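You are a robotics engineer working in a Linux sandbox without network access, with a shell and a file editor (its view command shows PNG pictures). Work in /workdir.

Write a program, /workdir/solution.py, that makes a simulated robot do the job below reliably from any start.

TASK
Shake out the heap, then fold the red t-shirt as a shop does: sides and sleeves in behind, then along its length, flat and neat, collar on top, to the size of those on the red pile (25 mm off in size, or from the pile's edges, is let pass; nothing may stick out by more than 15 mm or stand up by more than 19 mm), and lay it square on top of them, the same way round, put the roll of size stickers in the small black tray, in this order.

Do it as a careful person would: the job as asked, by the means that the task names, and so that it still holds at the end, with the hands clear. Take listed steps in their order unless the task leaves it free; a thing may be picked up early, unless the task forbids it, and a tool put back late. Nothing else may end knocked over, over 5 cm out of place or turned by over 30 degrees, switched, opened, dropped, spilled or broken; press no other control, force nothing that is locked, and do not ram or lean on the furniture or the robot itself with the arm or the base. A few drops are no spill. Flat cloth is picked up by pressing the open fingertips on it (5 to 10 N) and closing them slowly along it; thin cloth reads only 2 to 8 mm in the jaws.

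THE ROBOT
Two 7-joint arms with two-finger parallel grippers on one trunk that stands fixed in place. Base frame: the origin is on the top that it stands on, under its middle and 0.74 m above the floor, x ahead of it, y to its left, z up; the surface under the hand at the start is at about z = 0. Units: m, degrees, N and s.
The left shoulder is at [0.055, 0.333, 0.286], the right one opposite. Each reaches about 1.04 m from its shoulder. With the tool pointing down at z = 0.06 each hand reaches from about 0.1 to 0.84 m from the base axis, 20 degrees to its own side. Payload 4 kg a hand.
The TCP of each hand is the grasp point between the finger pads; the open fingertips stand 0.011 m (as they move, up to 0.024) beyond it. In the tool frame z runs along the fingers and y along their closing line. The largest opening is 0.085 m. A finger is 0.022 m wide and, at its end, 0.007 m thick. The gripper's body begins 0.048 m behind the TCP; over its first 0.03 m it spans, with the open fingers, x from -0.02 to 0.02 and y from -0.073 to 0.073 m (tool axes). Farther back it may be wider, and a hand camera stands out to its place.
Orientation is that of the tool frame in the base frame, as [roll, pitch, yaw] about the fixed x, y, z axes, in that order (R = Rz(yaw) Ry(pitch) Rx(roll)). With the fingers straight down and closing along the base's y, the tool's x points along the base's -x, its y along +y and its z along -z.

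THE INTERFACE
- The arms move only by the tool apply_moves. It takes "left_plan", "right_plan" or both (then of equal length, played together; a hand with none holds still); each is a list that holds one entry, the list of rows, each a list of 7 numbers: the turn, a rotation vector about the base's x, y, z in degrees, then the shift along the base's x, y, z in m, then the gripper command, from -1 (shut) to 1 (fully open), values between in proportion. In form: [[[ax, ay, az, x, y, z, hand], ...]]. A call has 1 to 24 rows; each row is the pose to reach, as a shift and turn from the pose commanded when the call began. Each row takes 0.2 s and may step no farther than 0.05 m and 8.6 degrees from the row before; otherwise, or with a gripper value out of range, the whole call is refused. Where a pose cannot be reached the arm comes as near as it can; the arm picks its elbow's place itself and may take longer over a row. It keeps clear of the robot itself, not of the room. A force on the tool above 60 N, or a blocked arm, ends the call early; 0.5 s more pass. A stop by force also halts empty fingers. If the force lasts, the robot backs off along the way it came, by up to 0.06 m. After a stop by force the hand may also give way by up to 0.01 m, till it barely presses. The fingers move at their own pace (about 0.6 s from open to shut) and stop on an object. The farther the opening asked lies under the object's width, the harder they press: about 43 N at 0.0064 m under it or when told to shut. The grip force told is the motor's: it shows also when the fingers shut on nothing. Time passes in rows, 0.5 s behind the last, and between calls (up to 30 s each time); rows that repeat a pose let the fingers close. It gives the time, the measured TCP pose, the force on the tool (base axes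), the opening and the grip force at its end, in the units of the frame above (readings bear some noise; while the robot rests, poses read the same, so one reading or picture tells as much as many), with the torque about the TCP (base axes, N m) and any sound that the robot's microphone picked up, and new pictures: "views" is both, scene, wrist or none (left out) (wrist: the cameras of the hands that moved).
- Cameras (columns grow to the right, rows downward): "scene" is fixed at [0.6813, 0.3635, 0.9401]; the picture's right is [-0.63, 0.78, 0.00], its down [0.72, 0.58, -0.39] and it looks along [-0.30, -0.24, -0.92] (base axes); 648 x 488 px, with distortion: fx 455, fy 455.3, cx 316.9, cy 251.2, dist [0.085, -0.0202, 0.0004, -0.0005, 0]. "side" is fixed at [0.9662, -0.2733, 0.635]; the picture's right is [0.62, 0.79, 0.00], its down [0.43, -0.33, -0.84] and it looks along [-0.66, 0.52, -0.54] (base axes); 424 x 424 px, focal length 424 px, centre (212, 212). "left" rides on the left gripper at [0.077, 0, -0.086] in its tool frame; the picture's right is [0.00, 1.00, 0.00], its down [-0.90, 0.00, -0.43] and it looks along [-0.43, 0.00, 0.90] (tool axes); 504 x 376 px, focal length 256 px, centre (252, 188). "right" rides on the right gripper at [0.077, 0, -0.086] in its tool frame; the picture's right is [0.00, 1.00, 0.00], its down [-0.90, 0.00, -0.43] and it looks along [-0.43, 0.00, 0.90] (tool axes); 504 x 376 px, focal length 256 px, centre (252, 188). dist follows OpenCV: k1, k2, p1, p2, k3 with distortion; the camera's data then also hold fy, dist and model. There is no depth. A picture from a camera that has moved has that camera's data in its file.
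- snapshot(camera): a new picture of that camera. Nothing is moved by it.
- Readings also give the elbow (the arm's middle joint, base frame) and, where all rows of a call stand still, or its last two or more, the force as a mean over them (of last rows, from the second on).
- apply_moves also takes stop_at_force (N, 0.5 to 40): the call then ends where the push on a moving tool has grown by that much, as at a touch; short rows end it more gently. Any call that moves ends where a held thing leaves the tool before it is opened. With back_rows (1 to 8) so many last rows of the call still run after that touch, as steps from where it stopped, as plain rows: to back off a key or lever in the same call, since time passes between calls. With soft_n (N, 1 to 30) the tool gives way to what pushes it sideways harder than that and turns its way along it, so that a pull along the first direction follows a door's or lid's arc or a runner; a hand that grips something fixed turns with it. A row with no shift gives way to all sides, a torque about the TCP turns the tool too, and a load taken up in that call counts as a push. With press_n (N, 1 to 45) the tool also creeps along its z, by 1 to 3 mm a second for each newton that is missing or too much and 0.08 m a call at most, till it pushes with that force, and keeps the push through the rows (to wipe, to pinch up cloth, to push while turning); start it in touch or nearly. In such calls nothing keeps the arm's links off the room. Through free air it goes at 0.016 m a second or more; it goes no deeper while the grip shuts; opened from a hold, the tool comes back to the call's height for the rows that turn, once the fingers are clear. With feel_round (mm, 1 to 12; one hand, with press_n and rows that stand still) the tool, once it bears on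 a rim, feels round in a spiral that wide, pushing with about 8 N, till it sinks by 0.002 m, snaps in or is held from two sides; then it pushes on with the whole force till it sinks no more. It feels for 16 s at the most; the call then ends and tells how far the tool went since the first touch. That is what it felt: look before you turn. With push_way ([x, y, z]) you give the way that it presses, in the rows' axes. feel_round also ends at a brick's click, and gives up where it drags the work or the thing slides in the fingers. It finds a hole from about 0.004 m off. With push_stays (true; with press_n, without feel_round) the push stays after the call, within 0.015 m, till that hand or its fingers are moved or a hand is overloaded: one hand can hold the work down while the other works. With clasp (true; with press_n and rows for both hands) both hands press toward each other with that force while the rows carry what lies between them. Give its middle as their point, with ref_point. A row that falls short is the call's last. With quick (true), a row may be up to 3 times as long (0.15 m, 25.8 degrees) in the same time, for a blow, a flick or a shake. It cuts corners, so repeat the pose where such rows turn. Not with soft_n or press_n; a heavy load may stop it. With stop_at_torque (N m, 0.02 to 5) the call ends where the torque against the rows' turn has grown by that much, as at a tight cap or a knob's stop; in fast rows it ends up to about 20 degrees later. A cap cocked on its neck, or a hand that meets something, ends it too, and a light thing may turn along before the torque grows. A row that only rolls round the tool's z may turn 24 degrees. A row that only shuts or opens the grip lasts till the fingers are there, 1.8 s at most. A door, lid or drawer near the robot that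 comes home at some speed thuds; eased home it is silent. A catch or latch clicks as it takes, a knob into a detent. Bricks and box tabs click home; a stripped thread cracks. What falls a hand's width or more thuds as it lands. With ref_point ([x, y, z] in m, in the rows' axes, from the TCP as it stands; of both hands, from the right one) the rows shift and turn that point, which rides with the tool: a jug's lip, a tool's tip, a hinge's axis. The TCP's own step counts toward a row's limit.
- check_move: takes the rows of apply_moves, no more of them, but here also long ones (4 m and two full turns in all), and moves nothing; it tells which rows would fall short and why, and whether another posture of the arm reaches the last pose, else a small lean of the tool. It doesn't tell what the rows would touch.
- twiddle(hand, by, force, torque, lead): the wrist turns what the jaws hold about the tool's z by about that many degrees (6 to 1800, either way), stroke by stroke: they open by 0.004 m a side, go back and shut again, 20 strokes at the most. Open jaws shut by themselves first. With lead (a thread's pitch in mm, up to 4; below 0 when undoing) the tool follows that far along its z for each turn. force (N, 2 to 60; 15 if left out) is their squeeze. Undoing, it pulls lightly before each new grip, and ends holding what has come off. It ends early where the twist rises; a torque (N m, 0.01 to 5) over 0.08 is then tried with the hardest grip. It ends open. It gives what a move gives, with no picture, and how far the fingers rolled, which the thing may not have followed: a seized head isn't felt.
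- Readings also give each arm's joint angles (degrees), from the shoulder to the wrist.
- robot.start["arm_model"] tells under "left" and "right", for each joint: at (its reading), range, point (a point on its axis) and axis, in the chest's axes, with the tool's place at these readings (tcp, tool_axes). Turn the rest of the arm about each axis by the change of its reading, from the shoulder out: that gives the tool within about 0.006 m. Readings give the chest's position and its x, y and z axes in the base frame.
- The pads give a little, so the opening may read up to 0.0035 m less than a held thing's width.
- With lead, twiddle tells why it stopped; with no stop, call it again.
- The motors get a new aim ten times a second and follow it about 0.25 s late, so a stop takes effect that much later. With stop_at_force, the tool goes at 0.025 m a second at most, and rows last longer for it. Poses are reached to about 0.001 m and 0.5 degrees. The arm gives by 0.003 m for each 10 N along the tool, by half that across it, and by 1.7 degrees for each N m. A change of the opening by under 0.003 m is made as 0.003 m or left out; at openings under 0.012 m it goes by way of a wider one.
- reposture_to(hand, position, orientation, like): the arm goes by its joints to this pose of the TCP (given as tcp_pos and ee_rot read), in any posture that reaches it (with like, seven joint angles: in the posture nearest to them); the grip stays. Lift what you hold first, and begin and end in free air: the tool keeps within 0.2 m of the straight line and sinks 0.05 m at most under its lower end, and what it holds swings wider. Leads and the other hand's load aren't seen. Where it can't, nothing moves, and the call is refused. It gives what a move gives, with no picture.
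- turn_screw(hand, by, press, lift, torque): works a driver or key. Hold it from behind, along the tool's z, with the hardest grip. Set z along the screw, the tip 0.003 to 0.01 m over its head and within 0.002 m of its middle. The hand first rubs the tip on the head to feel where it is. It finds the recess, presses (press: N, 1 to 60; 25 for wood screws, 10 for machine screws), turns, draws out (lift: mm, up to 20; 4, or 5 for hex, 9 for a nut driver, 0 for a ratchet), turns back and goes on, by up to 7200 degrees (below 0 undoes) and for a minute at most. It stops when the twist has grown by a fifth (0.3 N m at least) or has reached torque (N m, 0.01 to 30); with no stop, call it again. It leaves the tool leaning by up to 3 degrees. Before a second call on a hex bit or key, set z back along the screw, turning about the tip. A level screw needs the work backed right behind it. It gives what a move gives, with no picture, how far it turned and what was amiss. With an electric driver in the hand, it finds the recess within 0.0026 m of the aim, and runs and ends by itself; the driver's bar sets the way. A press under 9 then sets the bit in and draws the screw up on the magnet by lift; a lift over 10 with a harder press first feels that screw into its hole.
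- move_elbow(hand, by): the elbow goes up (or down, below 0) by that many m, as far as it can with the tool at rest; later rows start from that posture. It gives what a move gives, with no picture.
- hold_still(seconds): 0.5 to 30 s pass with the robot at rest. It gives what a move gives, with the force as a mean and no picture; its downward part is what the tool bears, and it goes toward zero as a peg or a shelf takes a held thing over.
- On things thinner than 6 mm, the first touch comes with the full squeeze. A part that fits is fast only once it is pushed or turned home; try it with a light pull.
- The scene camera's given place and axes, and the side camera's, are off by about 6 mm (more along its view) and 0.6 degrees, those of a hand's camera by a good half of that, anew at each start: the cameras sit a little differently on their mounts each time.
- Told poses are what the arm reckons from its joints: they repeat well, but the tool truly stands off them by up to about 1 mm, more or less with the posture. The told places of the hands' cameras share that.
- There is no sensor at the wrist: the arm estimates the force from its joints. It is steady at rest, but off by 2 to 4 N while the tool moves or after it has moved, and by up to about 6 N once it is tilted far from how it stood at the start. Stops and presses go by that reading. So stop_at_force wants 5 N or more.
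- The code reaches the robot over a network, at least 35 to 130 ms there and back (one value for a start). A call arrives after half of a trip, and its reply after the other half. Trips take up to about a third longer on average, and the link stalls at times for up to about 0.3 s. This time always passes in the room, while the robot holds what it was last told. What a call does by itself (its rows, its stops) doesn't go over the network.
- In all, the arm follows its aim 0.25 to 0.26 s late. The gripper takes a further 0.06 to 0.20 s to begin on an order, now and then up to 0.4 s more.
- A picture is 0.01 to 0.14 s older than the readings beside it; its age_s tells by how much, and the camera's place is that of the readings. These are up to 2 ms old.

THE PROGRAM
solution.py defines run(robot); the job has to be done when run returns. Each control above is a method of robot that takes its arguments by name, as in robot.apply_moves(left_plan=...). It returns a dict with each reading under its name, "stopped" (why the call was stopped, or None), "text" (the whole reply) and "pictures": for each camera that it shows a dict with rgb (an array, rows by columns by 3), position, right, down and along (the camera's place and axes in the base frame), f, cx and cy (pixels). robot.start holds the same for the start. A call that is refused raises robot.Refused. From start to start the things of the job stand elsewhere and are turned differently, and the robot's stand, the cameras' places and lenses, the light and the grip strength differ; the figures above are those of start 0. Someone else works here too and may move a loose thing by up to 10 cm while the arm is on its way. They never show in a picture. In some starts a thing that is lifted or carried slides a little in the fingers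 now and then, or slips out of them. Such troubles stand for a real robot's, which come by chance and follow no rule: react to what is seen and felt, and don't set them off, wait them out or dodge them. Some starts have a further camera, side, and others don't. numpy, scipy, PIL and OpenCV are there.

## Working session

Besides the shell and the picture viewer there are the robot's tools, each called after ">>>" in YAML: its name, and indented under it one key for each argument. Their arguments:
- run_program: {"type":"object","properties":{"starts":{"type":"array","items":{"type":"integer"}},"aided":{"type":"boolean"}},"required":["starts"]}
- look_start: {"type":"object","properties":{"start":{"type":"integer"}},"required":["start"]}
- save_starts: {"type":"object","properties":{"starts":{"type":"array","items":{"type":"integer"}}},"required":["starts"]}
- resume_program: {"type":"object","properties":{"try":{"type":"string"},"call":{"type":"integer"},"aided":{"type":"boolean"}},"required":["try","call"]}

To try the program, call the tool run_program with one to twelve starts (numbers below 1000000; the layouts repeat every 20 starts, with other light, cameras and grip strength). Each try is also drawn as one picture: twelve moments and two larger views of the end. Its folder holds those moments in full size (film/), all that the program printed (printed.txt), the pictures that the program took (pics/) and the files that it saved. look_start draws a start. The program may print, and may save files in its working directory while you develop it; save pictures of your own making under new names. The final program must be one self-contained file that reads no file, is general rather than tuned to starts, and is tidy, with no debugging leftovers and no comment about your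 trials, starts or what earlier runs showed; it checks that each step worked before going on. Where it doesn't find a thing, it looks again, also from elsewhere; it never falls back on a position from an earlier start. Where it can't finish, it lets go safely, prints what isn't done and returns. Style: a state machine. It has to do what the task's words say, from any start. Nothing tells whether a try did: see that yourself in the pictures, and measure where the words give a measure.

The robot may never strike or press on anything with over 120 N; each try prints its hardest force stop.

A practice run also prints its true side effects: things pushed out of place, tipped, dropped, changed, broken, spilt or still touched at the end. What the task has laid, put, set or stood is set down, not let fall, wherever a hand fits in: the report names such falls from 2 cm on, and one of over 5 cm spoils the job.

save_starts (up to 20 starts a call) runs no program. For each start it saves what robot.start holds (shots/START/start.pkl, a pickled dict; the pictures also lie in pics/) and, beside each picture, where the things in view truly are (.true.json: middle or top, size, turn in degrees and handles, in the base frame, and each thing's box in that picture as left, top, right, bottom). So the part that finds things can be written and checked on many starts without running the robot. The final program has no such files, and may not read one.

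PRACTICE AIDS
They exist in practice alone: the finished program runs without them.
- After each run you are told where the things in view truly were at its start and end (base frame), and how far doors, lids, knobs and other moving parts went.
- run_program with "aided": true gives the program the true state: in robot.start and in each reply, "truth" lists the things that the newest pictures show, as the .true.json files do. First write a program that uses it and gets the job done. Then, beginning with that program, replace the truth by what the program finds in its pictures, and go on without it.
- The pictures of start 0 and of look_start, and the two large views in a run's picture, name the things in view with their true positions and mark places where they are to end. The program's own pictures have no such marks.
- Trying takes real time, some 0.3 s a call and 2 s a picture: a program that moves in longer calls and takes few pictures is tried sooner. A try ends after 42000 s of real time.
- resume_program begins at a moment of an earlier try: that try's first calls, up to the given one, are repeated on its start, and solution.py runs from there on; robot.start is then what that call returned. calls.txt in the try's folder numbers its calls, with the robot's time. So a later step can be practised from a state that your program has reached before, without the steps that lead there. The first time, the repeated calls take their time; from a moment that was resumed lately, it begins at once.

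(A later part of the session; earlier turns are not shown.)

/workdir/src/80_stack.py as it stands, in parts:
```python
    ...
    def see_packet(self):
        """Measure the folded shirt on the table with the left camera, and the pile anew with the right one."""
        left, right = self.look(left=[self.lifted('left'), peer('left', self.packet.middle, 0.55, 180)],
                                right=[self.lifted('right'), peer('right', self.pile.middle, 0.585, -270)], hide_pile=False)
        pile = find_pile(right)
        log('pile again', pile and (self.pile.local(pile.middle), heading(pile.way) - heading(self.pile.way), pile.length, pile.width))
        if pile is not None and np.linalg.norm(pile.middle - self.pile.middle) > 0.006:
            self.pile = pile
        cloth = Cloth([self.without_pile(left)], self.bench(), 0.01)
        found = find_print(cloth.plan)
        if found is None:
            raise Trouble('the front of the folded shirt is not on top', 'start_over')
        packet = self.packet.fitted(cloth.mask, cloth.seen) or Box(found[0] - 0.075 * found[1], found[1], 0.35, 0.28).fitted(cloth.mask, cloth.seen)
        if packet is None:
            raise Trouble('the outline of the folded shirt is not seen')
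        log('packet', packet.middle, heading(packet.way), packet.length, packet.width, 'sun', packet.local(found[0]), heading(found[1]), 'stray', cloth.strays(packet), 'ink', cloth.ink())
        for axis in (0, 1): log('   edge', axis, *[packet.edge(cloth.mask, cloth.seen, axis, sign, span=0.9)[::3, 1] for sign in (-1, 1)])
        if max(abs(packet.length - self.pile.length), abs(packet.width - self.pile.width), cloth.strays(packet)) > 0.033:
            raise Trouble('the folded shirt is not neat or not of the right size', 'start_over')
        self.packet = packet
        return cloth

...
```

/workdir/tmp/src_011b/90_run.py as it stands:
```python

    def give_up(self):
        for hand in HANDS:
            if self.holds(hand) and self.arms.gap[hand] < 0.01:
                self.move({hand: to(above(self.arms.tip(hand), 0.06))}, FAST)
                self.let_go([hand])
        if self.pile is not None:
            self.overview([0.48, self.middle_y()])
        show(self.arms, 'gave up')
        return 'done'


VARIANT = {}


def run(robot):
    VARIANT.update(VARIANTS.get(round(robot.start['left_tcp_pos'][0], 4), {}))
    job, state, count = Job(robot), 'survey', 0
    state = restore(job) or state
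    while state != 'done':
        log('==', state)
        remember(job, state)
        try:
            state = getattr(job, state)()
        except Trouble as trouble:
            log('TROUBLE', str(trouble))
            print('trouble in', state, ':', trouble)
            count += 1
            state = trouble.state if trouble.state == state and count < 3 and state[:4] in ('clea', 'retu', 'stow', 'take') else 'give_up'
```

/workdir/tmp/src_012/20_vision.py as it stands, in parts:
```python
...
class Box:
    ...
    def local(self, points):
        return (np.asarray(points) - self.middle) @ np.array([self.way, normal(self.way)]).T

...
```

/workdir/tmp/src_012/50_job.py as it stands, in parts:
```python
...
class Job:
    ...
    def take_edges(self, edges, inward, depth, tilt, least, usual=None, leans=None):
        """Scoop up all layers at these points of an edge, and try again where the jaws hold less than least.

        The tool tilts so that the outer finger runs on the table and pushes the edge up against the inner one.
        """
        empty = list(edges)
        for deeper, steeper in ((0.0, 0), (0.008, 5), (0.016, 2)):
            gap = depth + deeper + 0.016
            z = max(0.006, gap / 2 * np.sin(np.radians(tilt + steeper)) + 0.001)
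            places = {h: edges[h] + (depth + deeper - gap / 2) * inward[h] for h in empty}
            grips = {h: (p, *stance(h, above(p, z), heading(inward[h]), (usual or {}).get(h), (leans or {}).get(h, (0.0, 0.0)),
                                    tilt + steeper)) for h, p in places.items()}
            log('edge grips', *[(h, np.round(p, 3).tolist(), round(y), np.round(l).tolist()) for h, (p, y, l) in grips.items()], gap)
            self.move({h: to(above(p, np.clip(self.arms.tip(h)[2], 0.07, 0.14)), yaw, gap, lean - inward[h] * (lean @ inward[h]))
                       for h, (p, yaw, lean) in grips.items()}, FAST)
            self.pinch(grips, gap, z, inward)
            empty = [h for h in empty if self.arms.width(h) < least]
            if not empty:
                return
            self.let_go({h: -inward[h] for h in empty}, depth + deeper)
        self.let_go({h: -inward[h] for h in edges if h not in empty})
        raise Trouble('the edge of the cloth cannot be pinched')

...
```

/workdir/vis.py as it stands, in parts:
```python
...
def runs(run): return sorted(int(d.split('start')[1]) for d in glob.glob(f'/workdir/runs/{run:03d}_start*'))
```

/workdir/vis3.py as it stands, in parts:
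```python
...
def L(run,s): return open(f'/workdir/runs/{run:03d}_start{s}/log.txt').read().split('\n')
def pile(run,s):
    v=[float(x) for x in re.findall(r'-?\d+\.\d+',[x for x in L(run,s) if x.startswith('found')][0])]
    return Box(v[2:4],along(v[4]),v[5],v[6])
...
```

View /workdir/tmp/a.png

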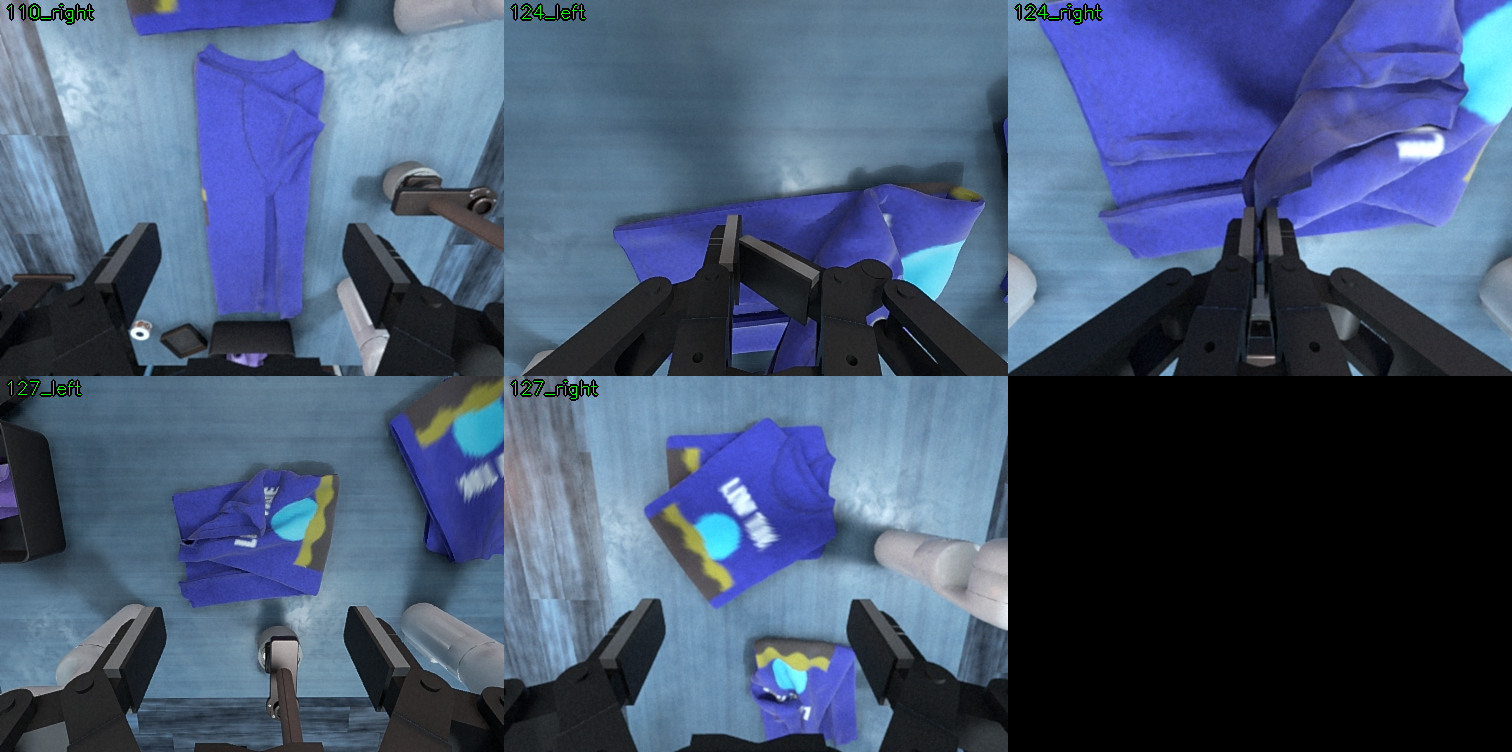

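```bash
cd /workdir; cat > clr.py <<'E'
from vis3 import *
for run in map(int,sys.argv[1:]):
  for s in runs(run):
    ls=L(run,s)
    if '== fold_length' not in ls: continue
    b=pile(run,s); i=ls.index('== fold_length'); g=[l for l in ls[i:] if l.startswith('edge grips')]
    if not g: continue
    G=re.findall(r"\('(\w+)', (\[.*?\]), -?\d+, (\[.*?\])\)",g[0]); gap=float(g[0].split()[-1])
    out=[]
    for h,p,l in G:
        p=np.array(eval(p)); d,a=b.local(p-[0,gap/2]); out.append(f'{h[0]} {a-b.width/2:.3f} (down {d:+.2f}) tilt {eval(l)[1]:.0f}')
    st=[l for l in ls[i:] if l.startswith('strip')][0]; v=[float(x) for x in re.findall(r'-?\d+\.\d+',st)]
    f=[float(x) for x in re.findall(r'-?\d+\.\d+',[x for x in ls if x.startswith('found')][0])]
    pa=[l for l in ls[i:] if l.startswith('pile again')]
    print(run,s,*out,f'hem-basket {f[8]-(v[1]+v[3]/2):.3f}','pile turn',round(f[4]),pa[0][18:70] if pa else '')
E
python clr.py 11 12
```

```text
11 0 l 0.039 (down -0.00) tilt 4 r 0.046 (down -0.22) tilt 4 hem-basket 0.038 pile turn 1 [ 6.60155567e-04, -2.51679906e-07]), 0.0085801406754
11 1 l 0.055 (down -0.07) tilt 4 r 0.051 (down -0.29) tilt 4 hem-basket 0.047 pile turn -2 [0.00031509, 0.00050038]), -0.3014282119322407, np.f
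11 3 l 0.024 (down +0.03) tilt 8 r 0.083 (down -0.19) tilt 8 hem-basket 0.053 pile turn 11 [-0.00093027, -0.00257656]), -0.3433927054854742, np
11 4 l 0.030 (down +0.14) tilt 4 r 0.046 (down -0.09) tilt 3 hem-basket 0.005 pile turn 5 
11 5 l 0.038 (down -0.02) tilt 4 r 0.048 (down -0.25) tilt 4 hem-basket 0.059 pile turn 2 
11 6 l 0.055 (down -0.01) tilt 4 r 0.027 (down -0.25) tilt 4 hem-basket 0.030 pile turn -10 [0.00208089, 0.00027905]), 0.41581657929218707, np.f
11 9 l 0.033 (down +0.00) tilt 4 r 0.098 (down -0.22) tilt 4 hem-basket 0.060 pile turn 15 [-0.00178721, -0.00035686]), 3.1395010492067286, np.
11 11 l 0.049 (down +0.05) tilt 4 r 0.040 (down -0.17) tilt 4 hem-basket 0.044 pile turn -5 [-3.92468810e-05,  2.98140907e-05]), 0.0425541385803
11 12 l 0.041 (down +0.06) tilt 4 r 0.063 (down -0.18) tilt 4 hem-basket 0.090 pile turn 3 [-0.00069913, -0.00041288]), -0.018371238826374814, 
11 14 l 0.010 (down +0.08) tilt -0 r 0.017 (down -0.14) tilt 0 hem-basket 0.016 pile turn -2 [ 0.0003622 , -0.00303256]), -0.8951999982797167, np
11 15 l 0.031 (down +0.09) tilt 4 r 0.043 (down -0.13) tilt 4 hem-basket 0.024 pile turn 4 [ 0.00035043, -0.00017578]), -0.18337562453651124, n
11 18 l 0.041 (down +0.11) tilt 4 r 0.078 (down -0.11) tilt 4 hem-basket 0.085 pile turn 5 [0.00122558, 0.00010209]), -0.24302785410435757, np.
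12 4 l 0.018 (down +0.12) tilt 0 r 0.038 (down -0.10) tilt -0 hem-basket 0.020 pile turn 5 [-0.00219957, -0.00216838]), -1.1318539920416408, np
12 5 l 0.018 (down -0.09) tilt 5 r 0.047 (down -0.27) tilt 5 hem-basket 0.073 pile turn 1 [ 0.00191805, -0.00351068]), 1.7729932528535879, np.
12 6 l 0.046 (down -0.04) tilt 5 r 0.025 (down -0.25) tilt 5 hem-basket 0.039 pile turn -10 [-0.00033961, -0.00417997]), 2.0522021318814314, np.
12 10 l 0.050 (down -0.05) tilt 5 r 0.048 (down -0.24) tilt 5 hem-basket 0.041 pile turn -8 [0.00065877, 0.00019586]), 0.10730551995751902, np.f
12 13 l 0.019 (down +0.01) tilt 6 r 0.118 (down -0.16) tilt 6 hem-basket 0.034 pile turn 17 [ 0.00118006, -0.00270374]), -0.5618529421939975, np
12 15 l 0.012 (down +0.07) tilt -0 r 0.047 (down -0.13) tilt -0 hem-basket 0.029 pile turn 4 [0.00713244, 0.01441636]), 28.47999772764337, np.flo
12 16 l 0.036 (down -0.01) tilt 4 r 0.044 (down -0.23) tilt 4 hem-basket 0.042 pile turn 2 [ 3.62798000e-05, -1.04870797e-04]), 0.0019162936707
12 18 l 0.022 (down +0.07) tilt 0 r 0.075 (down -0.11) tilt 1 hem-basket 0.094 pile turn 5 [ 0.0002277 , -0.00161849]), -0.9348337402840663, np
```

```bash
cd /workdir; cat > wid.py <<'E'
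from vis3 import *
import collections
D=collections.defaultdict(list)
for run in map(int,sys.argv[1:]):
  for s in runs(run):
    st=None; pend=None; first=set()
    for l in L(run,s):
        if l.startswith('== '): st=l[3:]
        if l.startswith('edge grips'): pend=re.findall(r"\('(\w)\w+', \[",l)
        elif l.startswith('pinched'):
            w=dict(re.findall(r"\('(\w)', \[.*?\], \[.*?\], ([\d.]+)",l))
            if pend:
                for h in pend: D[st,h,'edge'].append(f"{float(w[h])*1e4:.0f}"+('*' if (st,h) in first else '')); first.add((st,h))
            elif st=='fold_far': D[st,'r','pinch'].append(f"{float(w['r'])*1e4:.0f}")
            pend=None
for k,v in D.items(): print(k,' '.join(v))
E
python wid.py 11; echo; python wid.py 12;  awk '/^== fold_far/{p=1} /^== fold_length/{p=0} p' runs/012_start5/log.txt | sed -E 's/real=[0-9]+//' | cut -c1-170 | sed -n 4,14p; grep -c . runs/012_start5/calls.txt; awk '$2>186 && $2<204' runs/012_start5/calls.txt | tr '\n' ' '
```

```text
('fold_near', 'l', 'edge') 40 76 48 52 43 43 43 40 63 39 55 52
('fold_far', 'l', 'edge') 24 28* 17 26* 36* 24 32* 24 32* 31 27 35* 24 29* 24 28* 27 32* 23 36* 29 24 28*
('fold_far', 'r', 'pinch') 28 26 32 32 28 23 32 31 40 53 36 47 39 29 32 48
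('fold_length', 'l', 'edge') 52 36 48 0 0* 0* 39 32 55 48 40 36 21 64
('fold_length', 'r', 'edge') 44 50 48 0 0* 0* 62 32 36 64 27 36 25 64
('stack', 'l', 'edge') 72 79 76 67 72 48 76 39 39* 60* 68 28 60*
('stack', 'r', 'edge') 40 76* 73 67 41 59* 77 44 76* 71 81 47 32 64*

('fold_near', 'l', 'edge') 60 62 43 73 44 61 76 64
('fold_far', 'r', 'pinch') 32 32 39 32 33 31 61 36 28 52 52
('fold_far', 'l', 'edge') 28 35 27 26 26* 23* 36* 24 24* 17* 44* 32 28 28
('fold_length', 'l', 'edge') 48 51 41 36 40* 37 279 64 48
('fold_length', 'r', 'edge') 24 36* 55 41 73 50* 41 0 47* 28 0 60*
('stack', 'l', 'edge') 68 74 76 26 43* 53* 50* 63* 71 64 60
('stack', 'r', 'edge') 76 62 67 76 76* 54 65* 64 76
('draw_back', 'l', 'edge') 43
     [[0.261, 0.656, 0.012], [0.603, 0.639, 0.002], [0.736, 0.1, 0.006], [0.42, 0.138, 0.011]] neck [0.373, -0.024, 0.002] top 0.027 open 0.78
far fit [0.38, -0.05] 92.292 0.004 near edge [0.143, 0.138, 0.135, 0.135, 0.134, 0.129, 0.132, 0.129, 0.138]
far grips tip [0.748, 0.121] cuff [0.757, 0.12] corner [0.601, 0.633] [0.007, 0.004, 0.005, 0.005, 0.003, 0.001, 0.001]
edge grips ('left', [0.594, 0.615], 91, [-10.0, -0.0]) 0.048
pinched t=187.7  ('l', [0.57, 0.614, 0.002], [4.4, -1.1, 6.8], 0.0035, -46) ('r', [0.758, 0.114, 0.151], [-2.1, 0.3, 0.0], 0.085, 23) 
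     [[0.261, 0.656, 0.012], [0.573, 0.635, 0.007], [0.736, 0.1, 0.006], [0.42, 0.138, 0.011]] neck [0.373, -0.024, 0.002] top 0.027 open 0.77
pinched t=202.2  ('l', [0.57, 0.614, 0.002], [4.2, -0.9, 6.6], 0.0035, -46) ('r', [0.737, 0.126, 0.006], [-3.7, 1.5, 6.2], 0.0039, 23) 
     [[0.261, 0.655, 0.012], [0.573, 0.635, 0.007], [0.738, 0.115, 0.001], [0.421, 0.14, 0.011]] neck [0.378, -0.022, 0.002] top 0.027 open 0.76
far over t=206.0  ('l', [0.394, 0.61, 0.016], [1.5, -0.8, 4.4], 0.0027, -49) ('r', [0.324, 0.109, 0.012], [0.0, 0.7, 2.5], 0.0039, 13) 
     [[0.261, 0.655, 0.012], [0.395, 0.632, 0.02], [0.326, 0.098, 0.009], [0.411, 0.144, 0.014]] neck [0.373, -0.022, 0.003] top 0.032 open 0.51
swept t=211.9  ('l', [0.377, 0.609, 0.087], [-0.5, 0.5, -0.2], 0.0254, -57) ('r', [0.275, 0.108, 0.063], [-2.3, 2.6, -3.1], 0.016, 14) 
113
67 187.7 s apply_moves 68 188.8 s apply_moves 69 189.9 s apply_moves 70 202.2 s apply_moves 
```

```bash
cd /workdir; python - <<'E'
from vis3 import *
for run in (8,11,12):
  for s in runs(run):
    ls=L(run,s); st=None; pend=False; out=[]
    for k,l in enumerate(ls):
        if l.startswith('== '): st=l[3:]
        if st!='fold_far': continue
        if l.startswith('edge grips'): pend=True
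        elif (l.startswith('pinched') and pend) or l.startswith('far over'):
            m=re.search(r"\('l', (\[.*?\]), \[.*?\], ([\d.]+)",l); p=np.array(eval(m.group(1))); pend=False
            try: P=np.array(eval(re.search(r'\[\[.*\]\]',ls[k+1]).group(0)))
            except Exception: continue
            c=P[np.argmin(np.linalg.norm(P-p,axis=1))]-p
            out.append(f"{'OVER ' if l[0]=='f' else ''}{float(m.group(2))*1e4:.0f} ({c[0]*1e3:+.0f},{c[2]*1e3:+.0f})")
    if out: print(run,s,' | '.join(out))
E
```

```text
8 0 OVER 16 (+18,+4)
8 1 OVER 13 (+15,+3)
8 4 OVER 20 (+19,-6)
8 5 OVER 23 (+12,+4)
8 6 OVER 41 (+9,+4)
8 9 OVER 24 (+1,+3)
8 11 OVER 16 (+15,+6)
8 12 OVER 44 (+13,-3)
8 14 OVER 60 (+2,-1)
8 15 OVER 25 (+9,-6)
8 18 OVER 32 (+2,-1)
11 0 24 (+10,+6) | 28 (+2,+3) | OVER 28 (+1,+5)
11 1 17 (+3,-1) | 26 (-1,+0) | 36 (+1,+7) | OVER 36 (-1,+6)
11 3 24 (+2,+3) | 32 (+3,+2) | OVER 29 (+2,+2)
11 4 24 (+0,+2) | 32 (+0,+1) | OVER 28 (+1,+1)
11 5 31 (+2,+10) | OVER 31 (+1,+11)
11 6 27 (+0,+4) | 35 (+1,+0) | OVER 35 (+1,+1)
11 9 24 (+1,+5) | 29 (+6,+1) | OVER 29 (+5,+0)
11 11 24 (+2,+17) | 28 (+5,+16) | OVER 28 (+1,+17)
11 12 27 (+2,+14) | 32 (+2,+15) | OVER 27 (+0,+15)
11 14 23 (+1,+4) | 36 (+4,+3) | OVER 29 (+1,+5)
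11 15 29 (+1,+3) | OVER 29 (+1,+4)
11 18 24 (+10,+11) | 28 (+11,+3) | OVER 28 (+9,+3)
12 4 28 (+2,+3) | OVER 24 (+1,+4)
12 5 35 (+3,+5) | OVER 27 (+1,+4)
12 6 27 (+2,+7) | OVER 27 (+1,+7)
12 10 26 (+0,-1) | 26 (+2,+5) | 23 (+1,+3) | 36 (+0,+0) | OVER 36 (+0,+0)
12 13 24 (+4,+16) | 24 (+9,+11) | 17 (+5,+7) | 44 (+6,+15) | OVER 44 (+4,+15)
12 15 32 (+1,+1) | OVER 32 (+1,+1)
12 16 28 (+0,+0) | OVER 28 (+0,+0)
12 18 28 (+3,+8) | OVER 28 (+1,+8)
```

```bash
cd /workdir; cat src/60_shake.py | cut -c1-200; cat src/90_run.py | cut -c1-170
```

```text
    # ---- from the heap to a spread shirt

    def middle_y(self):
        return (self.pile_side() + self.basket[1]) / 2

    def overview(self, centre, spread=0.26, skew=0.0, z=0.40):
        """Both cameras look in toward a place from either side of it."""
        return self.look(**{h: [self.lifted(h), to([centre[0] + SIDE[h] * skew, centre[1] + SIDE[h] * spread, z], 270 * SIDE[h], WIDE)]
                            for h in HANDS})

    def stand_aside(self, hand):
        y = self.basket[1] + 0.05 if hand == 'left' else self.pile.middle[1]
        self.move({hand: [self.lifted(hand), to([0.36, y, 0.38], 230 * SIDE[hand], WIDE)]}, FAST)

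    def take_tip(self, hand, tip, outward, usual=None):
        """Look at a corner of the cloth from close by, then pinch it."""
        yaw, lean = stance(hand, above(tip, 0.005), heading(outward) + 90, usual)
        view, = self.look(**{hand: to(above(tip, 0.13), yaw, WIDE, lean)})
        cloth = Cloth([view], self.bench(), 0.006)
        again = cloth.tip(outward, tip, 0.06)
        if again is None or np.linalg.norm(again - tip) > 0.045:
            raise Trouble('the cloth has moved')
        log('tip', tip, again, cloth.inward(again), yaw, lean)
        for depth in (0.018, 0.026):
            self.pinch({hand: (again + depth * cloth.inward(again), yaw, lean)}, 0.05, z=0.008)
            if self.holds(hand):
                return
            self.let_go([hand])
        raise Trouble('the corner of the cloth cannot be pinched')

    def gather(self):
        """Take the corner that was laid ready, or else the bit that stands out most from the heap."""
        cloth = Cloth(self.overview([self.table_edge - 0.3, self.middle_y() - 0.1]), self.bench(), 0.02)
        if area(cloth.mask) < 0.01:
            cloth = Cloth(self.overview([self.table_edge - 0.2, self.middle_y() + 0.05], z=0.46), self.bench(), 0.02)
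        if area(cloth.mask) < 0.005:
            raise Trouble('the shirt is not found')
        middle = GRID[cloth.mask].mean(0)
        if area(cloth.mask) < 0.08 and self.corner is None:
            views = self.overview(middle, 0.19, 0.12, 0.35) + self.overview(middle, 0.19, -0.12, 0.35)
            cloth = Cloth(views, self.bench(), 0.008)
        tips = [p for p in cloth.lobes() if reaches('right', above(p, 0.005), np.outer([-15, 0, 25], unit(p - SHOULDER['right'][:2]))).any()]
        log('lobes', [(np.round(t, 3).tolist(), round(float(np.linalg.norm(t - middle)), 3)) for t in tips[:4]], self.corner)
        if not tips:
            raise Trouble('no corner of the shirt is in reach')
        tip = tips[0] if self.corner is None else min(tips, key=lambda p: np.linalg.norm(p - self.corner))
        tip = tips[min(len(tips) - 1, VARIANT.pop('lobe'))] if 'lobe' in VARIANT else tip
        outward = unit(tip - GRID[cloth.mask].mean(0)) if self.corner is None else -cloth.inward(tip)
        self.corner = None
        self.stand_aside('left')
        self.move({'right': to(above(tip, 0.3), -180)}, FAST)
        self.take_tip('right', tip, outward)
        return 'shake'

    def shake(self):
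        """Let the shirt hang from that bit, shake it, draw it off so that its lowest corner trails, and take that."""
        if self.arms.tip('left')[1] < self.basket[1] or self.arms.gap['left'] < WIDE:
            self.stand_aside('left')
        top = np.array([0.47, min(self.middle_y() + 0.08, 0.3), 0.88])
        end = np.array([0.40, top[1] - 0.60, 0.33])
        for way, speed in (([self.lifted('right', 0.25), to(top, -140)], 0.4),
                           ([to(top - [0, 0, 0.08]), to(top)] * 3 + [to(rows=2)], 0.7),
                           ([to(top - [0, 0.02, 0.14]), to(end, -100)], 0.3)):
            self.move({'right': way}, speed)
            if not self.holds('right'):
                raise Trouble('the cloth has slipped from the fingers', 'start_over')
        outward = unit((top - end)[:2])
        view, = self.look(left=peer('left', top[:2] - 0.02 * outward, 0.5, 180))
        show(self.arms, 'trailing')
        tip = Cloth([view], self.bench(), 0.006).tip(outward)
        if tip is None:
            raise Trouble('no corner trails on the table')
        self.take_tip('left', tip, outward, 110)
        if np.linalg.norm(self.arms.tip('left') - self.arms.tip('right')) < 0.57:
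            raise Trouble('the shirt does not hang from a corner', 'start_over')
        return 'spread'

    def spread(self):
        """Stretch the shirt between the two corners, shake it out and draw it onto the table."""
        x, y, span = self.table_edge - 0.02, self.pile_side() - 0.12, 0.745

        def station(x, z, aside=0.0, slack=0.0):
            return {'left': to([x, y + aside + span - slack, z], 110), 'right': to([x, y + aside, z], -110)}

        def carry(stations, speed, **options):
            if not self.carry(stations, speed, **options):
                raise Trouble('the cloth has slipped from the fingers', 'shake' if self.holds('right') and not self.holds('left') else 'start_over')

        carry([station(0.5, 0.35, 0.08, 0.16), station(x - 0.1, 0.6, 0.04, 0.08)], 0.4)
        carry([station(x - 0.1, 0.6)], 0.1, stop_at_force=7)
        show(self.arms, 'stretched')
        y, span = self.arms.tip('right')[1], self.arms.tip('left')[1] - self.arms.tip('right')[1]
        carry([station(x - 0.06, 0.52), station(x - 0.1, 0.62)] * 2 + [station(x + 0.05, 0.56)], 0.6)
        near = max(0.24, self.table_edge - 0.52)
        carry([station(x + 0.05, 0.42), station(near, 0.15), {'left': to([near, y + span, 0.04]), 'right': to([near, y + 0.01, 0.06])}], 0.3)
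        show(self.arms, 'laid')
        drawn = np.array([0.15, 0.055, 0.0])   # the shirt comes to lie this much nearer than its held corners
        self.frame = frame_through([CUFF_TOP, (HEM[0], -HEM[1])], [self.arms.tip(h) - drawn for h in ('right', 'left')])
        self.let_go(['right'], gap=0.04)
        return 'take_shoulder'

    def take_shoulder(self):
        """Find the collar, and pinch the shoulder where the first side is to be folded."""
        view, = self.look(right=[to(above(self.arms.tip('right'), 0.3), -150), peer('right', self.frame.at(0.12, -0.16), 0.5, -180)])
        show(self.arms, 'diagonal')
        cloth = Cloth([view], self.bench())
        shape = np.vstack([trace(NECK[:3], 1), trace(NECK + [SEAM, CUFF_TOP, CUFF_LOW, ARMPIT, (0.4, HEM[1])], -1)])
        frame, miss = cloth.fit(shape, self.frame, 0.12, 20)
        log('diagonal fit', frame.middle, heading(frame.way), miss, cloth.shows_print())
        if miss > 0.0085:
            raise Trouble('the shirt does not lie spread between a cuff and its hem', 'start_over')
        if not cloth.shows_print() or VARIANT.pop('other', 0):
            self.corner = frame.at(CUFF_TOP[0], -CUFF_TOP[1])
            self.let_go(['left'])
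            raise Trouble('the shirt was lifted by its other sleeve', 'gather')
        mark = (SHOULDER_GRIP, -self.half_width() - 0.018)
        yaw, lean = stance('right', above(frame.at(*mark), 0.003), heading(frame.way) + 90, -150)
        view, = self.look(right=to(above(frame.at(*mark), 0.16), yaw, WIDE, lean))
        collar = np.vstack([trace(NECK[:2], 1), trace(NECK + [SEAM, CUFF_TOP], -1)])
        frame, miss = Cloth([view], self.bench()).fit(collar, frame, 0.02, 6)
        log('shoulder', frame.at(*mark), miss, yaw, lean)
        if miss > 0.009:
            raise Trouble('the shirt has moved')
        self.pinch({'right': (frame.at(*mark), yaw, lean)}, 0.035)
        if not self.holds('right'):
            self.let_go(['right'])
            raise Trouble('the shoulder cannot be pinched')
        self.shoulder_yaw = yaw - heading(frame.way) + 90
        return 'turn_over'

    def half_width(self):
        return self.pile.width / 2 - VARIANT.get('narrow', 0.005)

    def start_over(self):
        """Lay the shirt down in a heap, with a corner that is still held drawn out from it."""
        keeper = next((h for h in HANDS if self.holds(h)), None)
        for hand in HANDS:
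            if hand != keeper:
                self.let_go([hand], rise=0.03)
                self.stand_aside(hand)
        if keeper:
            top = np.array([self.table_edge - 0.28, min(self.middle_y() + 0.06, 0.3), 0.86])
            self.move({keeper: [self.lifted(keeper, 0.25), to(top, 140 * SIDE[keeper]), to(rows=4)]}, 0.35)
            self.corner = top[:2] - [0.0, 0.2]
            self.move({keeper: [to(above(top, 0.27)), to(above(self.corner, 0.014))]}, 0.3)
            self.let_go([keeper], gap=0.04)
        show(self.arms, 'heaped')
        return 'gather'

    # ---- ending

    def give_up(self):
        """Lay down what is held, and put the tray back if its place is free."""
        if self.pile is None or self.basket is None or self.table_edge is None:
            return 'done'
        self.start_over()
        if self.tray_home is None:
            return 'leave'
        view, = self.look(left=peer('left', self.tray_home.middle, 0.5, 180))
        covered = Cloth([view], self.bench()).mask & polygon(self.tray_home.corners(0.03))
        return 'leave' if covered.any() else 'return_tray'

    def leave(self):
        self.move({h: self.lifted(h, 0.25) for h in HANDS}, FAST)
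        return 'done'

    def after(self, state, trouble):
        """The state to go on with when this one has not worked."""
        print(f'Setback in {state}: {trouble}.')
        log('TROUBLE', str(trouble))
        self.setbacks[state] += 1
        following = getattr(trouble, 'state', None) or state
        if state in WAY_OUT:
            return following if self.setbacks[state] < 4 else WAY_OUT[state]
        if self.setbacks[state] % 3 == 0 and following not in AFRESH:
            following = 'start_over'
        late = self.arms.reply['clock'] > LAST_START and following in AFRESH
        if VARIANT.get('late', 1e9) < self.arms.reply['clock'] and following in AFRESH: late = True
        return 'give_up' if late or sum(self.setbacks.values()) > 20 else following


def run(robot):
    VARIANT.update(VARIANTS.get(round(robot.start['left_tcp_pos'][0], 4), DEFAULT))
    job, state = Job(robot), 'survey'
    state = restore(job) or state
    while state != 'done':
        log('==', state)
        remember(job, state)
        try:
            state = getattr(job, state)()
        except (Trouble, robot.Refused) as trouble:
            state = job.after(state, trouble)
    print('Not done: ' + '; '.join(job.undone.values()) + '.' if job.undone else 'Done.')


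VARIANT = {}
DEFAULT = {'late': 260}
```

```bash
cd /workdir; for s in 2 7 19; do echo "### $s"; grep -vE "^     |^unwinding|^edge grips" runs/012_start$s/log.txt | sed -E 's/real=[0-9]+//; s/, \[[-0-9., ]+\], (0\.[0-9]+), -?[0-9]+\)/ w\1)/g' | awk '/^== gather/{p=1} p' | grep -E "^(==|TROUBLE|gather|lowest|diag|spread|taut|low)" | cut -c1-130 | tr '\n' ';' | cut -c1-2300; echo; done
```

```text
### 2
== gather;== shake;TROUBLE the corner of the cloth cannot be pinched;== shake;TROUBLE the shirt does not hang from a corner;== start_over;== gather;== shake;TROUBLE the shirt does not hang from a corner;== give_up;== leave;

### 7
== gather;== shake;== spread;== take_shoulder;diagonal t=114.5  ('l', [0.259, 0.506, 0.029] w0.0036) ('r', [0.426, 0.071, 0.375] w0.0852) ;diagonal fit [0.416, -0.006] 159.096 0.013 False;TROUBLE the shirt does not lie spread between a cuff and its hem;== start_over;== gather;== shake;== spread;== take_shoulder;diagonal t=200.6  ('l', [0.251, 0.5, 0.063] w0.0045) ('r', [0.424, 0.074, 0.376] w0.0849) ;diagonal fit [0.568, -0.259] 131.641 0.013 False;TROUBLE the shirt does not lie spread between a cuff and its hem;== start_over;== gather;== shake;TROUBLE the shirt does not hang from a corner;== start_over;== gather;== shake;== spread;== take_shoulder;diagonal t=345.5  ('l', [0.26, 0.501, 0.026] w0.0033) ('r', [0.426, 0.071, 0.376] w0.0852) ;diagonal fit [0.287, -0.162] 129.388 0.015 False;TROUBLE the shirt does not lie spread between a cuff and its hem;== give_up;== leave;

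### 19
== gather;== shake;== spread;== take_shoulder;diagonal t=120.8  ('l', [0.262, 0.525, 0.027] w0.0036) ('r', [0.429, 0.092, 0.376] w0.0848) ;diagonal fit [0.504, -0.107] 136.685 0.003 True;== turn_over;TROUBLE test;== start_over;== gather;TROUBLE the cloth has moved;== gather;== shake;== spread;== take_shoulder;diagonal t=237.4  ('l', [0.254, 0.521, 0.051] w0.0036) ('r', [0.426, 0.093, 0.376] w0.0852) ;diagonal fit [0.352, -0.144] 117.306 0.013 False;TROUBLE the shirt does not lie spread between a cuff and its hem;== start_over;== gather;TROUBLE the cloth has moved;== gather;== shake;== spread;TROUBLE the cloth has slipped from the fingers;== give_up;== return_tray;== leave;
```

```bash
cd /workdir; for s in 2 7 19; do echo "### $s"; python - $s <<'E'
from vis3 import *
ls=L(12,int(sys.argv[1]))
for k,l in enumerate(ls):
    if re.match('(pinched|trailing|heaped|stretched) t',l) and ls[k+1].startswith('     [['):
        H={h:(np.array(eval(p)),float(w)) for h,p,w in re.findall(r"\('(\w)', (\[.*?\]), \[.*?\], ([\d.]+)",l)}
        P=np.array(eval(re.search(r'\[\[.*\]\]',ls[k+1]).group(0))+[eval(re.search(r'neck (\[.*?\])',ls[k+1]).group(1))])
        o=[f"{h}:{['hemA','hemB','cuffA','cuffB','neck'][np.argmin(d:=np.linalg.norm(P-p,axis=1))]} {d.min():.2f} w{w*1e4:.0f}" for h,(p,w) in H.items() if w<0.03]
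        print(l.split(' real')[0],*o,f"dist {np.linalg.norm(H['l'][0]-H['r'][0]):.2f}" if l[0] in 'ps' and len(o)==2 else '', np.round(P[:,:2],2).tolist() if l[0]=='h' else '')
    elif re.match('TROUBLE|lobes|tip',l): print('  ',l[:150])
E
done
```

```text
### 2
   lobes [([0.578, 0.192], 0.139), ([0.582, -0.022], 0.123), ([0.425, 0.165], 0.122), ([0.475, -0.035], 0.113)] None
   tip [0.582, -0.022] [0.595, -0.014] [-0.661, 0.751] -233.083 [0.0, 0.0]
pinched t=76.1 r:cuffB 0.01 w80  
trailing t=87.4 r:cuffB 0.09 w61  
   tip [0.346, -0.115] [0.359, -0.118] [-0.376, -0.927] 83.346 [0.0, 0.0]
pinched t=118.4 r:cuffB 0.09 w61  
pinched t=159.2 r:cuffB 0.09 w61  
   TROUBLE the corner of the cloth cannot be pinched
trailing t=189.2 r:cuffB 0.09 w56  
   tip [0.35, -0.093] [0.361, -0.096] [-0.267, -0.964] 83.346 [0.0, 0.0]
pinched t=220.1 r:cuffB 0.09 w56  
pinched t=238.3 l:cuffA 0.05 w40 r:cuffB 0.09 w56 dist 0.34 
   TROUBLE the shirt does not hang from a corner
heaped t=257.4  [[0.55, 0.27], [0.52, 0.36], [0.47, 0.12], [0.56, 0.25], [0.53, 0.29]]
   lobes [([0.535, 0.065], 0.178), ([0.438, 0.363], 0.148), ([0.478, 0.105], 0.145), ([0.508, 0.38], 0.139)] [0.492, 0.1]
   tip [0.478, 0.105] [0.48, 0.116] [0.981, 0.193] -176.475 [0.0, 0.0]
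pinched t=274.2 r:cuffA 0.03 w45  
trailing t=291.2 r:cuffA 0.02 w40  
   tip [0.46, 0.169] [0.465, 0.163] [-0.122, -0.992] 83.346 [0.0, 0.0]
pinched t=300.8 l:hemA 0.02 w35 r:cuffA 0.02 w40 dist 0.56 
   TROUBLE the shirt does not hang from a corner
heaped t=317.8  [[0.48, 0.06], [0.38, 0.31], [0.45, 0.19], [0.47, 0.29], [0.49, 0.27]]
### 7
   lobes [([0.42, -0.03], 0.144), ([0.413, 0.182], 0.124), ([0.575, -0.002], 0.123), ([0.525, 0.198], 0.11)] None
   tip [0.575, -0.002] [0.579, 0.005] [-0.431, 0.903] -226.518 [0.0, 0.0]
pinched t=76.9 r:neck 0.03 w39  
trailing t=88.2 r:neck 0.05 w33  
   tip [0.411, 0.22] [0.414, 0.227] [-0.41, -0.912] 83.346 [0.0, 0.0]
pinched t=97.2 l:hemA 0.01 w36 r:neck 0.05 w33 dist 0.61 
stretched t=102.3 l:hemA 0.01 w36 r:neck 0.05 w33 dist 0.74 
   TROUBLE the shirt does not lie spread between a cuff and its hem
heaped t=133.5  [[0.49, 0.06], [0.42, 0.29], [0.55, 0.21], [0.5, 0.17], [0.47, 0.27]]
   lobes [([0.495, 0.06], 0.175), ([0.552, 0.1], 0.142), ([0.458, 0.365], 0.14), ([0.635, 0.275], 0.134)] [0.497, 0.1]
   tip [0.495, 0.06] [0.494, 0.044] [0.336, 0.942] -109.408 [0.0, 0.0]
pinched t=150.8 r:hemA 0.01 w48  
trailing t=166.8 r:hemA 0.00 w45  
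   tip [0.491, 0.267] [0.488, 0.267] [-0.165, -0.986] 83.346 [0.0, 0.0]
pinched t=177.0 l:neck 0.06 w48 r:hemA 0.00 w45 dist 0.64 
stretched t=182.8 l:cuffA 0.07 w45 r:hemA 0.01 w39 dist 0.74 
   TROUBLE the shirt does not lie spread between a cuff and its hem
heaped t=218.2  [[0.5, 0.26], [0.52, 0.2], [0.53, 0.13], [0.53, 0.33], [0.55, 0.24]]
   lobes [([0.55, 0.068], 0.152), ([0.452, 0.353], 0.15), ([0.608, 0.113], 0.139), ([0.408, 0.298], 0.135)] [0.497, 0.1]
   tip [0.482, 0.088] [0.474, 0.086] [0.835, 0.551] -144.611 [0.0, 0.0]
pinched t=234.5 r:cuffA 0.07 w69  
trailing t=251.9 r:cuffA 0.07 w63  
   tip [0.464, 0.019] [0.463, 0.016] [-0.029, -1.0] 83.346 [0.0, 0.0]
pinched t=264.9 l:hemA 0.04 w33 r:cuffA 0.07 w63 dist 0.45 
   TROUBLE the shirt does not hang from a corner
heaped t=283.8  [[0.51, 0.27], [0.45, 0.23], [0.54, 0.23], [0.44, 0.33], [0.46, 0.21]]
   lobes [([0.52, 0.1], 0.162), ([0.38, 0.313], 0.125), ([0.448, 0.375], 0.124), ([0.56, 0.363], 0.123)] [0.497, 0.1]
   tip [0.52, 0.1] [0.522, 0.094] [-0.59, 0.807] -231.795 [0.0, 0.0]
pinched t=299.8 r:neck 0.11 w51  
trailing t=317.2 r:hemB 0.13 w45  
   tip [0.432, 0.179] [0.43, 0.19] [-0.229, -0.973] 83.346 [0.0, 0.0]
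pinched t=327.2 l:cuffA 0.12 w33 r:hemB 0.13 w45 dist 0.58 
stretched t=332.8 l:neck 0.15 w33 r:hemB 0.13 w45 dist 0.73 
   TROUBLE the shirt does not lie spread between a cuff and its hem
heaped t=363.4  [[0.48, 0.3], [0.5, 0.26], [0.47, 0.29], [0.59, 0.28], [0.49, 0.15]]
### 19
   lobes [([0.422, -0.035], 0.139), ([0.41, 0.178], 0.123), ([0.578, 0.003], 0.12), ([0.52, 0.192], 0.111)] None
   tip [0.422, -0.035] [0.421, -0.036] [0.452, 0.892] -118.513 [0.0, 0.0]
pinched t=75.6 r:cuffA 0.01 w48  
trailing t=89.1 r:cuffA 0.01 w44  
   tip [0.574, 0.287] [0.575, 0.287] [-0.385, -0.923] 83.346 [0.0, 0.0]
pinched t=102.7 l:hemA 0.02 w41 r:cuffA 0.01 w44 dist 0.68 
stretched t=108.5 l:hemA 0.02 w36 r:cuffA 0.01 w44 dist 0.75 
pinched t=132.1 l:hemA 0.02 w36 r:neck 0.14 w60 dist 0.58 
   TROUBLE test
heaped t=154.1  [[0.55, 0.06], [0.48, 0.22], [0.5, 0.27], [0.43, 0.26], [0.54, 0.35]]
   lobes [([0.538, 0.052], 0.186), ([0.478, 0.398], 0.164), ([0.545, 0.375], 0.149), ([0.478, 0.09], 0.146)] [0.497, 0.1]
   TROUBLE the cloth has moved
   lobes [([0.54, 0.06], 0.18), ([0.473, 0.395], 0.162), ([0.54, 0.372], 0.145), ([0.478, 0.098], 0.138)] None
   tip [0.54, 0.06] [0.542, 0.051] [-0.52, 0.854] -75.646 [0.0, 0.0]
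pinched t=192.5 r:hemA 0.03 w32  
trailing t=207.0 r:hemA 0.03 w32  
   tip [0.522, 0.294] [0.521, 0.306] [0.027, -1.0] 83.346 [0.0, 0.0]
pinched t=215.3 l:cuffA 0.04 w41 r:hemA 0.03 w32 dist 0.68 
stretched t=221.2 l:cuffA 0.03 w36 r:hemA 0.03 w32 dist 0.75 
   TROUBLE the shirt does not lie spread between a cuff and its hem
heaped t=257.2  [[0.61, 0.24], [0.5, 0.33], [0.41, 0.15], [0.47, 0.29], [0.5, 0.11]]
   lobes [([0.515, 0.033], 0.181), ([0.572, 0.078], 0.149), ([0.503, 0.36], 0.147), ([0.428, 0.31], 0.127)] [0.497, 0.1]
   TROUBLE the cloth has moved
   lobes [([0.522, 0.03], 0.184), ([0.572, 0.08], 0.147), ([0.538, 0.355], 0.144), ([0.458, 0.338], 0.135)] None
   tip [0.522, 0.03] [0.516, 0.03] [0.268, 0.963] -86.432 [0.0, 0.0]
pinched t=292.7 r:neck 0.06 w27  
trailing t=309.5 r:neck 0.10 w27  
   tip [0.57, 0.269] [0.567, 0.271] [-0.197, -0.98] 83.346 [0.0, 0.0]
pinched t=317.9 l:hemA 0.01 w48 r:neck 0.10 w27 dist 0.66 
stretched t=322.8 l:hemA 0.02 w44 r:neck 0.10 w27 dist 0.74 
   TROUBLE the cloth has slipped from the fingers
heaped t=340.5  [[0.49, 0.08], [0.48, 0.35], [0.42, 0.27], [0.61, 0.26], [0.5, 0.26]]
```

```bash
cd /workdir; grep -n "taken\|ARCH\|flap =" tmp/src_007/*.py tmp/src_008/*.py | cut -c1-230; ls runs | sed 's/_start.*//' | uniq -c | tr '\n' ' '; cat > far.py <<'E'
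from vis3 import *
for run in map(int,sys.argv[1:]):
  for s in runs(run):
    ls=L(run,s); i=[k for k,l in enumerate(ls) if l.startswith('far over')]
    if not i: continue
    i=i[0]; j=max(k for k in range(i) if ls[k].startswith('near folded')); e=[k for k in range(i,len(ls)) if ls[k].startswith('sides in')]
    g=max(k for k in range(i) if ls[k].startswith('pinched'))
    if not e: continue
    pts=lambda k:(np.array(eval(re.search(r'\[\[.*\]\]',ls[k+1]).group(0))),np.array(eval(re.search(r'neck (\[.*?\])',ls[k+1]).group(1))))
    hand=lambda k:np.array(eval(re.search(r"\('r', (\[.*?\])",ls[k]).group(1)))
    try: P,n=pts(j); c=2+int(np.argmax(P[2:,0])); Q,n1=pts(i); R,n2=pts(e[0])
    except Exception: continue
    print(run,s,f'cuff {P[c,0]-n[0]:.3f} hand {hand(g)[0]-n[0]:.3f}->{hand(i)[0]-n[0]:+.3f} tip {Q[c,0]-n[0]:+.3f} end {R[c,0]-n[0]:+.3f} z{R[c,2]:.3f} neck {n1[0]-n[0]:+.3f} {n2[0]-n[0]:+.3f}')
E
python far.py 6 7 8 11 12
```

```text
tmp/src_007/50_job.py:8:ARCH = ((-0.7, 0.35), (0.0, 0.7), (0.65, 0.45), (1.0, 0.0))   # a flap's way over its fold line, in flap lengths
tmp/src_007/60_shake.py:73:        flap = [self.hold_out(x - 0.06, 0.52, y, span), self.hold_out(x - 0.1, 0.62, y, span)]
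tmp/src_007/70_fold.py:115:        for hand, taken_up in (('left', 0.004), ('right', 0.045)):
tmp/src_007/70_fold.py:117:            flap = -half - across - taken_up
tmp/src_007/70_fold.py:118:            ways[hand] = [to(above(strip.at(down, share * flap - half), 0.018 + up * flap)) for share, up in ARCH]
tmp/src_007/70_fold.py:155:        self.carry([station(share, max(0.016 + up * high, 0.08 * (share < 0))) for share, up in ARCH], 0.22, views='both')
tmp/src_008/50_job.py:8:ARCH = ((-0.7, 0.35), (0.0, 0.7), (0.65, 0.45), (1.0, 0.0))   # a flap's way over its fold line, in flap lengths
tmp/src_008/60_shake.py:73:        flap = [self.hold_out(x - 0.06, 0.52, y, span), self.hold_out(x - 0.1, 0.62, y, span)]
tmp/src_008/70_fold.py:117:        for hand, taken_up in (('left', 0.004), ('right', 0.045)):
tmp/src_008/70_fold.py:119:            flap = -half - across - taken_up
tmp/src_008/70_fold.py:120:            ways[hand] = [to(above(strip.at(down, share * flap - half), 0.018 + up * flap)) for share, up in ARCH]
tmp/src_008/70_fold.py:156:        self.carry([station(share, max(0.016 + 0.2 * up, 0.08 * (share < 0))) for share, up in ARCH], 0.22, views='both')
      1 002       4 003       7 004      12 005      12 006      12 007      12 008       1 009       1 010      12 011      12 012 6 0 cuff 0.363 hand 0.360->+0.013 tip +0.021 end +0.022 z0.011 neck -0.007 -0.007
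6 3 cuff 0.366 hand 0.362->-0.008 tip -0.001 end +0.001 z0.012 neck -0.005 -0.006
6 5 cuff 0.366 hand 0.367->+0.030 tip +0.032 end +0.033 z0.012 neck -0.003 -0.003
6 6 cuff 0.366 hand 0.368->+0.005 tip +0.008 end +0.007 z0.012 neck -0.003 -0.003
6 9 cuff 0.362 hand 0.357->+0.003 tip +0.009 end +0.011 z0.010 neck -0.003 -0.003
6 12 cuff 0.357 hand 0.300->+0.073 tip +0.130 end +0.133 z0.032 neck -0.002 -0.002
6 14 cuff 0.358 hand 0.303->+0.065 tip +0.114 end +0.116 z0.038 neck -0.002 -0.002
6 15 cuff 0.369 hand 0.351->-0.024 tip -0.005 end -0.009 z0.030 neck -0.007 -0.011
6 18 cuff 0.360 hand 0.301->+0.071 tip +0.125 end +0.126 z0.028 neck +0.000 +0.000
7 0 cuff 0.361 hand 0.358->+0.012 tip +0.017 end +0.012 z0.026 neck +0.001 +0.002
7 1 cuff 0.364 hand 0.362->+0.022 tip +0.030 end +0.029 z0.015 neck +0.003 +0.003
7 3 cuff 0.364 hand 0.364->+0.021 tip +0.025 end +0.024 z0.020 neck +0.002 +0.002
7 4 cuff 0.365 hand 0.303->+0.027 tip +0.032 end +0.034 z0.019 neck +0.003 +0.003
7 5 cuff 0.368 hand 0.373->+0.024 tip +0.024 end +0.021 z0.022 neck +0.002 +0.002
7 6 cuff 0.353 hand 0.356->+0.033 tip +0.035 end +0.035 z0.020 neck +0.000 +0.000
7 11 cuff 0.375 hand 0.378->+0.005 tip +0.006 end +0.006 z0.019 neck +0.001 +0.001
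7 12 cuff 0.357 hand 0.302->+0.031 tip +0.038 end +0.033 z0.030 neck +0.002 +0.002
7 14 cuff 0.356 hand 0.303->+0.019 tip +0.023 end +0.024 z0.020 neck +0.003 +0.003
7 15 cuff 0.371 hand 0.367->+0.039 tip +0.043 end +0.040 z0.027 neck +0.002 +0.002
7 18 cuff 0.358 hand 0.301->+0.040 tip +0.043 end +0.037 z0.029 neck +0.003 +0.003
8 0 cuff 0.363 hand 0.362->-0.019 tip -0.016 end -0.026 z0.023 neck +0.001 +0.001
8 1 cuff 0.353 hand 0.352->-0.030 tip -0.024 end -0.035 z0.018 neck +0.001 +0.000
8 4 cuff 0.351 hand 0.278->-0.005 tip -0.015 end -0.019 z0.036 neck +0.003 +0.001
8 5 cuff 0.364 hand 0.360->-0.035 tip -0.030 end -0.048 z0.032 neck +0.003 -0.009
8 6 cuff 0.369 hand 0.372->-0.022 tip -0.021 end -0.037 z0.028 neck +0.001 -0.011
8 9 cuff 0.365 hand 0.360->-0.016 tip -0.010 end -0.022 z0.017 neck +0.002 -0.008
8 11 cuff 0.361 hand 0.347->-0.015 tip +0.002 end -0.014 z0.033 neck -0.001 -0.002
8 12 cuff 0.351 hand 0.280->-0.033 tip -0.032 end -0.044 z0.031 neck +0.001 +0.001
8 14 cuff 0.354 hand 0.283->-0.034 tip -0.034 end -0.047 z0.021 neck +0.002 +0.002
8 15 cuff 0.365 hand 0.345->-0.026 tip -0.015 end -0.033 z0.030 neck +0.001 +0.000
8 18 cuff 0.337 hand 0.261->-0.046 tip -0.042 end -0.048 z0.020 neck +0.001 +0.001
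11 0 cuff 0.359 hand 0.358->-0.020 tip -0.015 end -0.076 z0.020 neck +0.001 -0.002
11 1 cuff 0.358 hand 0.368->-0.042 tip -0.048 end -0.064 z0.023 neck +0.001 +0.000
11 3 cuff 0.367 hand 0.368->-0.030 tip -0.027 end -0.096 z0.019 neck -0.004 -0.012
11 4 cuff 0.348 hand 0.296->-0.042 tip -0.052 end -0.089 z0.015 neck +0.001 +0.001
11 5 cuff 0.357 hand 0.352->-0.021 tip -0.020 end -0.076 z0.013 neck +0.001 +0.001
11 6 cuff 0.365 hand 0.372->-0.035 tip -0.039 end -0.100 z0.020 neck +0.004 -0.009
11 9 cuff 0.361 hand 0.362->-0.006 tip -0.004 end -0.048 z0.018 neck -0.001 -0.004
11 11 cuff 0.362 hand 0.368->-0.026 tip -0.028 end -0.041 z0.023 neck +0.002 +0.002
11 12 cuff 0.352 hand 0.287->-0.028 tip -0.029 end -0.091 z0.016 neck -0.004 -0.004
11 14 cuff 0.346 hand 0.277->-0.056 tip -0.059 end -0.073 z0.022 neck -0.001 -0.002
11 15 cuff 0.358 hand 0.347->-0.010 tip +0.003 end -0.083 z0.013 neck +0.001 +0.001
11 18 cuff 0.350 hand 0.295->-0.060 tip -0.065 end -0.108 z0.022 neck +0.000 +0.000
12 4 cuff 0.359 hand 0.301->-0.041 tip -0.041 end -0.098 z0.020 neck +0.000 -0.002
12 5 cuff 0.363 hand 0.364->-0.049 tip -0.047 end -0.132 z0.016 neck +0.000 -0.014
12 6 cuff 0.369 hand 0.371->-0.027 tip -0.028 end -0.088 z0.022 neck -0.003 -0.005
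12 10 cuff 0.361 hand 0.357->-0.049 tip -0.043 end -0.136 z0.016 neck +0.000 -0.011
12 13 cuff 0.362 hand 0.358->-0.058 tip -0.052 end -0.146 z0.023 neck -0.002 -0.038
12 15 cuff 0.365 hand 0.348->-0.065 tip -0.064 end -0.127 z0.024 neck +0.000 -0.001
12 16 cuff 0.366 hand 0.363->-0.026 tip -0.023 end -0.089 z0.013 neck -0.001 -0.001
12 18 cuff 0.355 hand 0.279->-0.057 tip -0.059 end -0.133 z0.020 neck -0.002 -0.010
```

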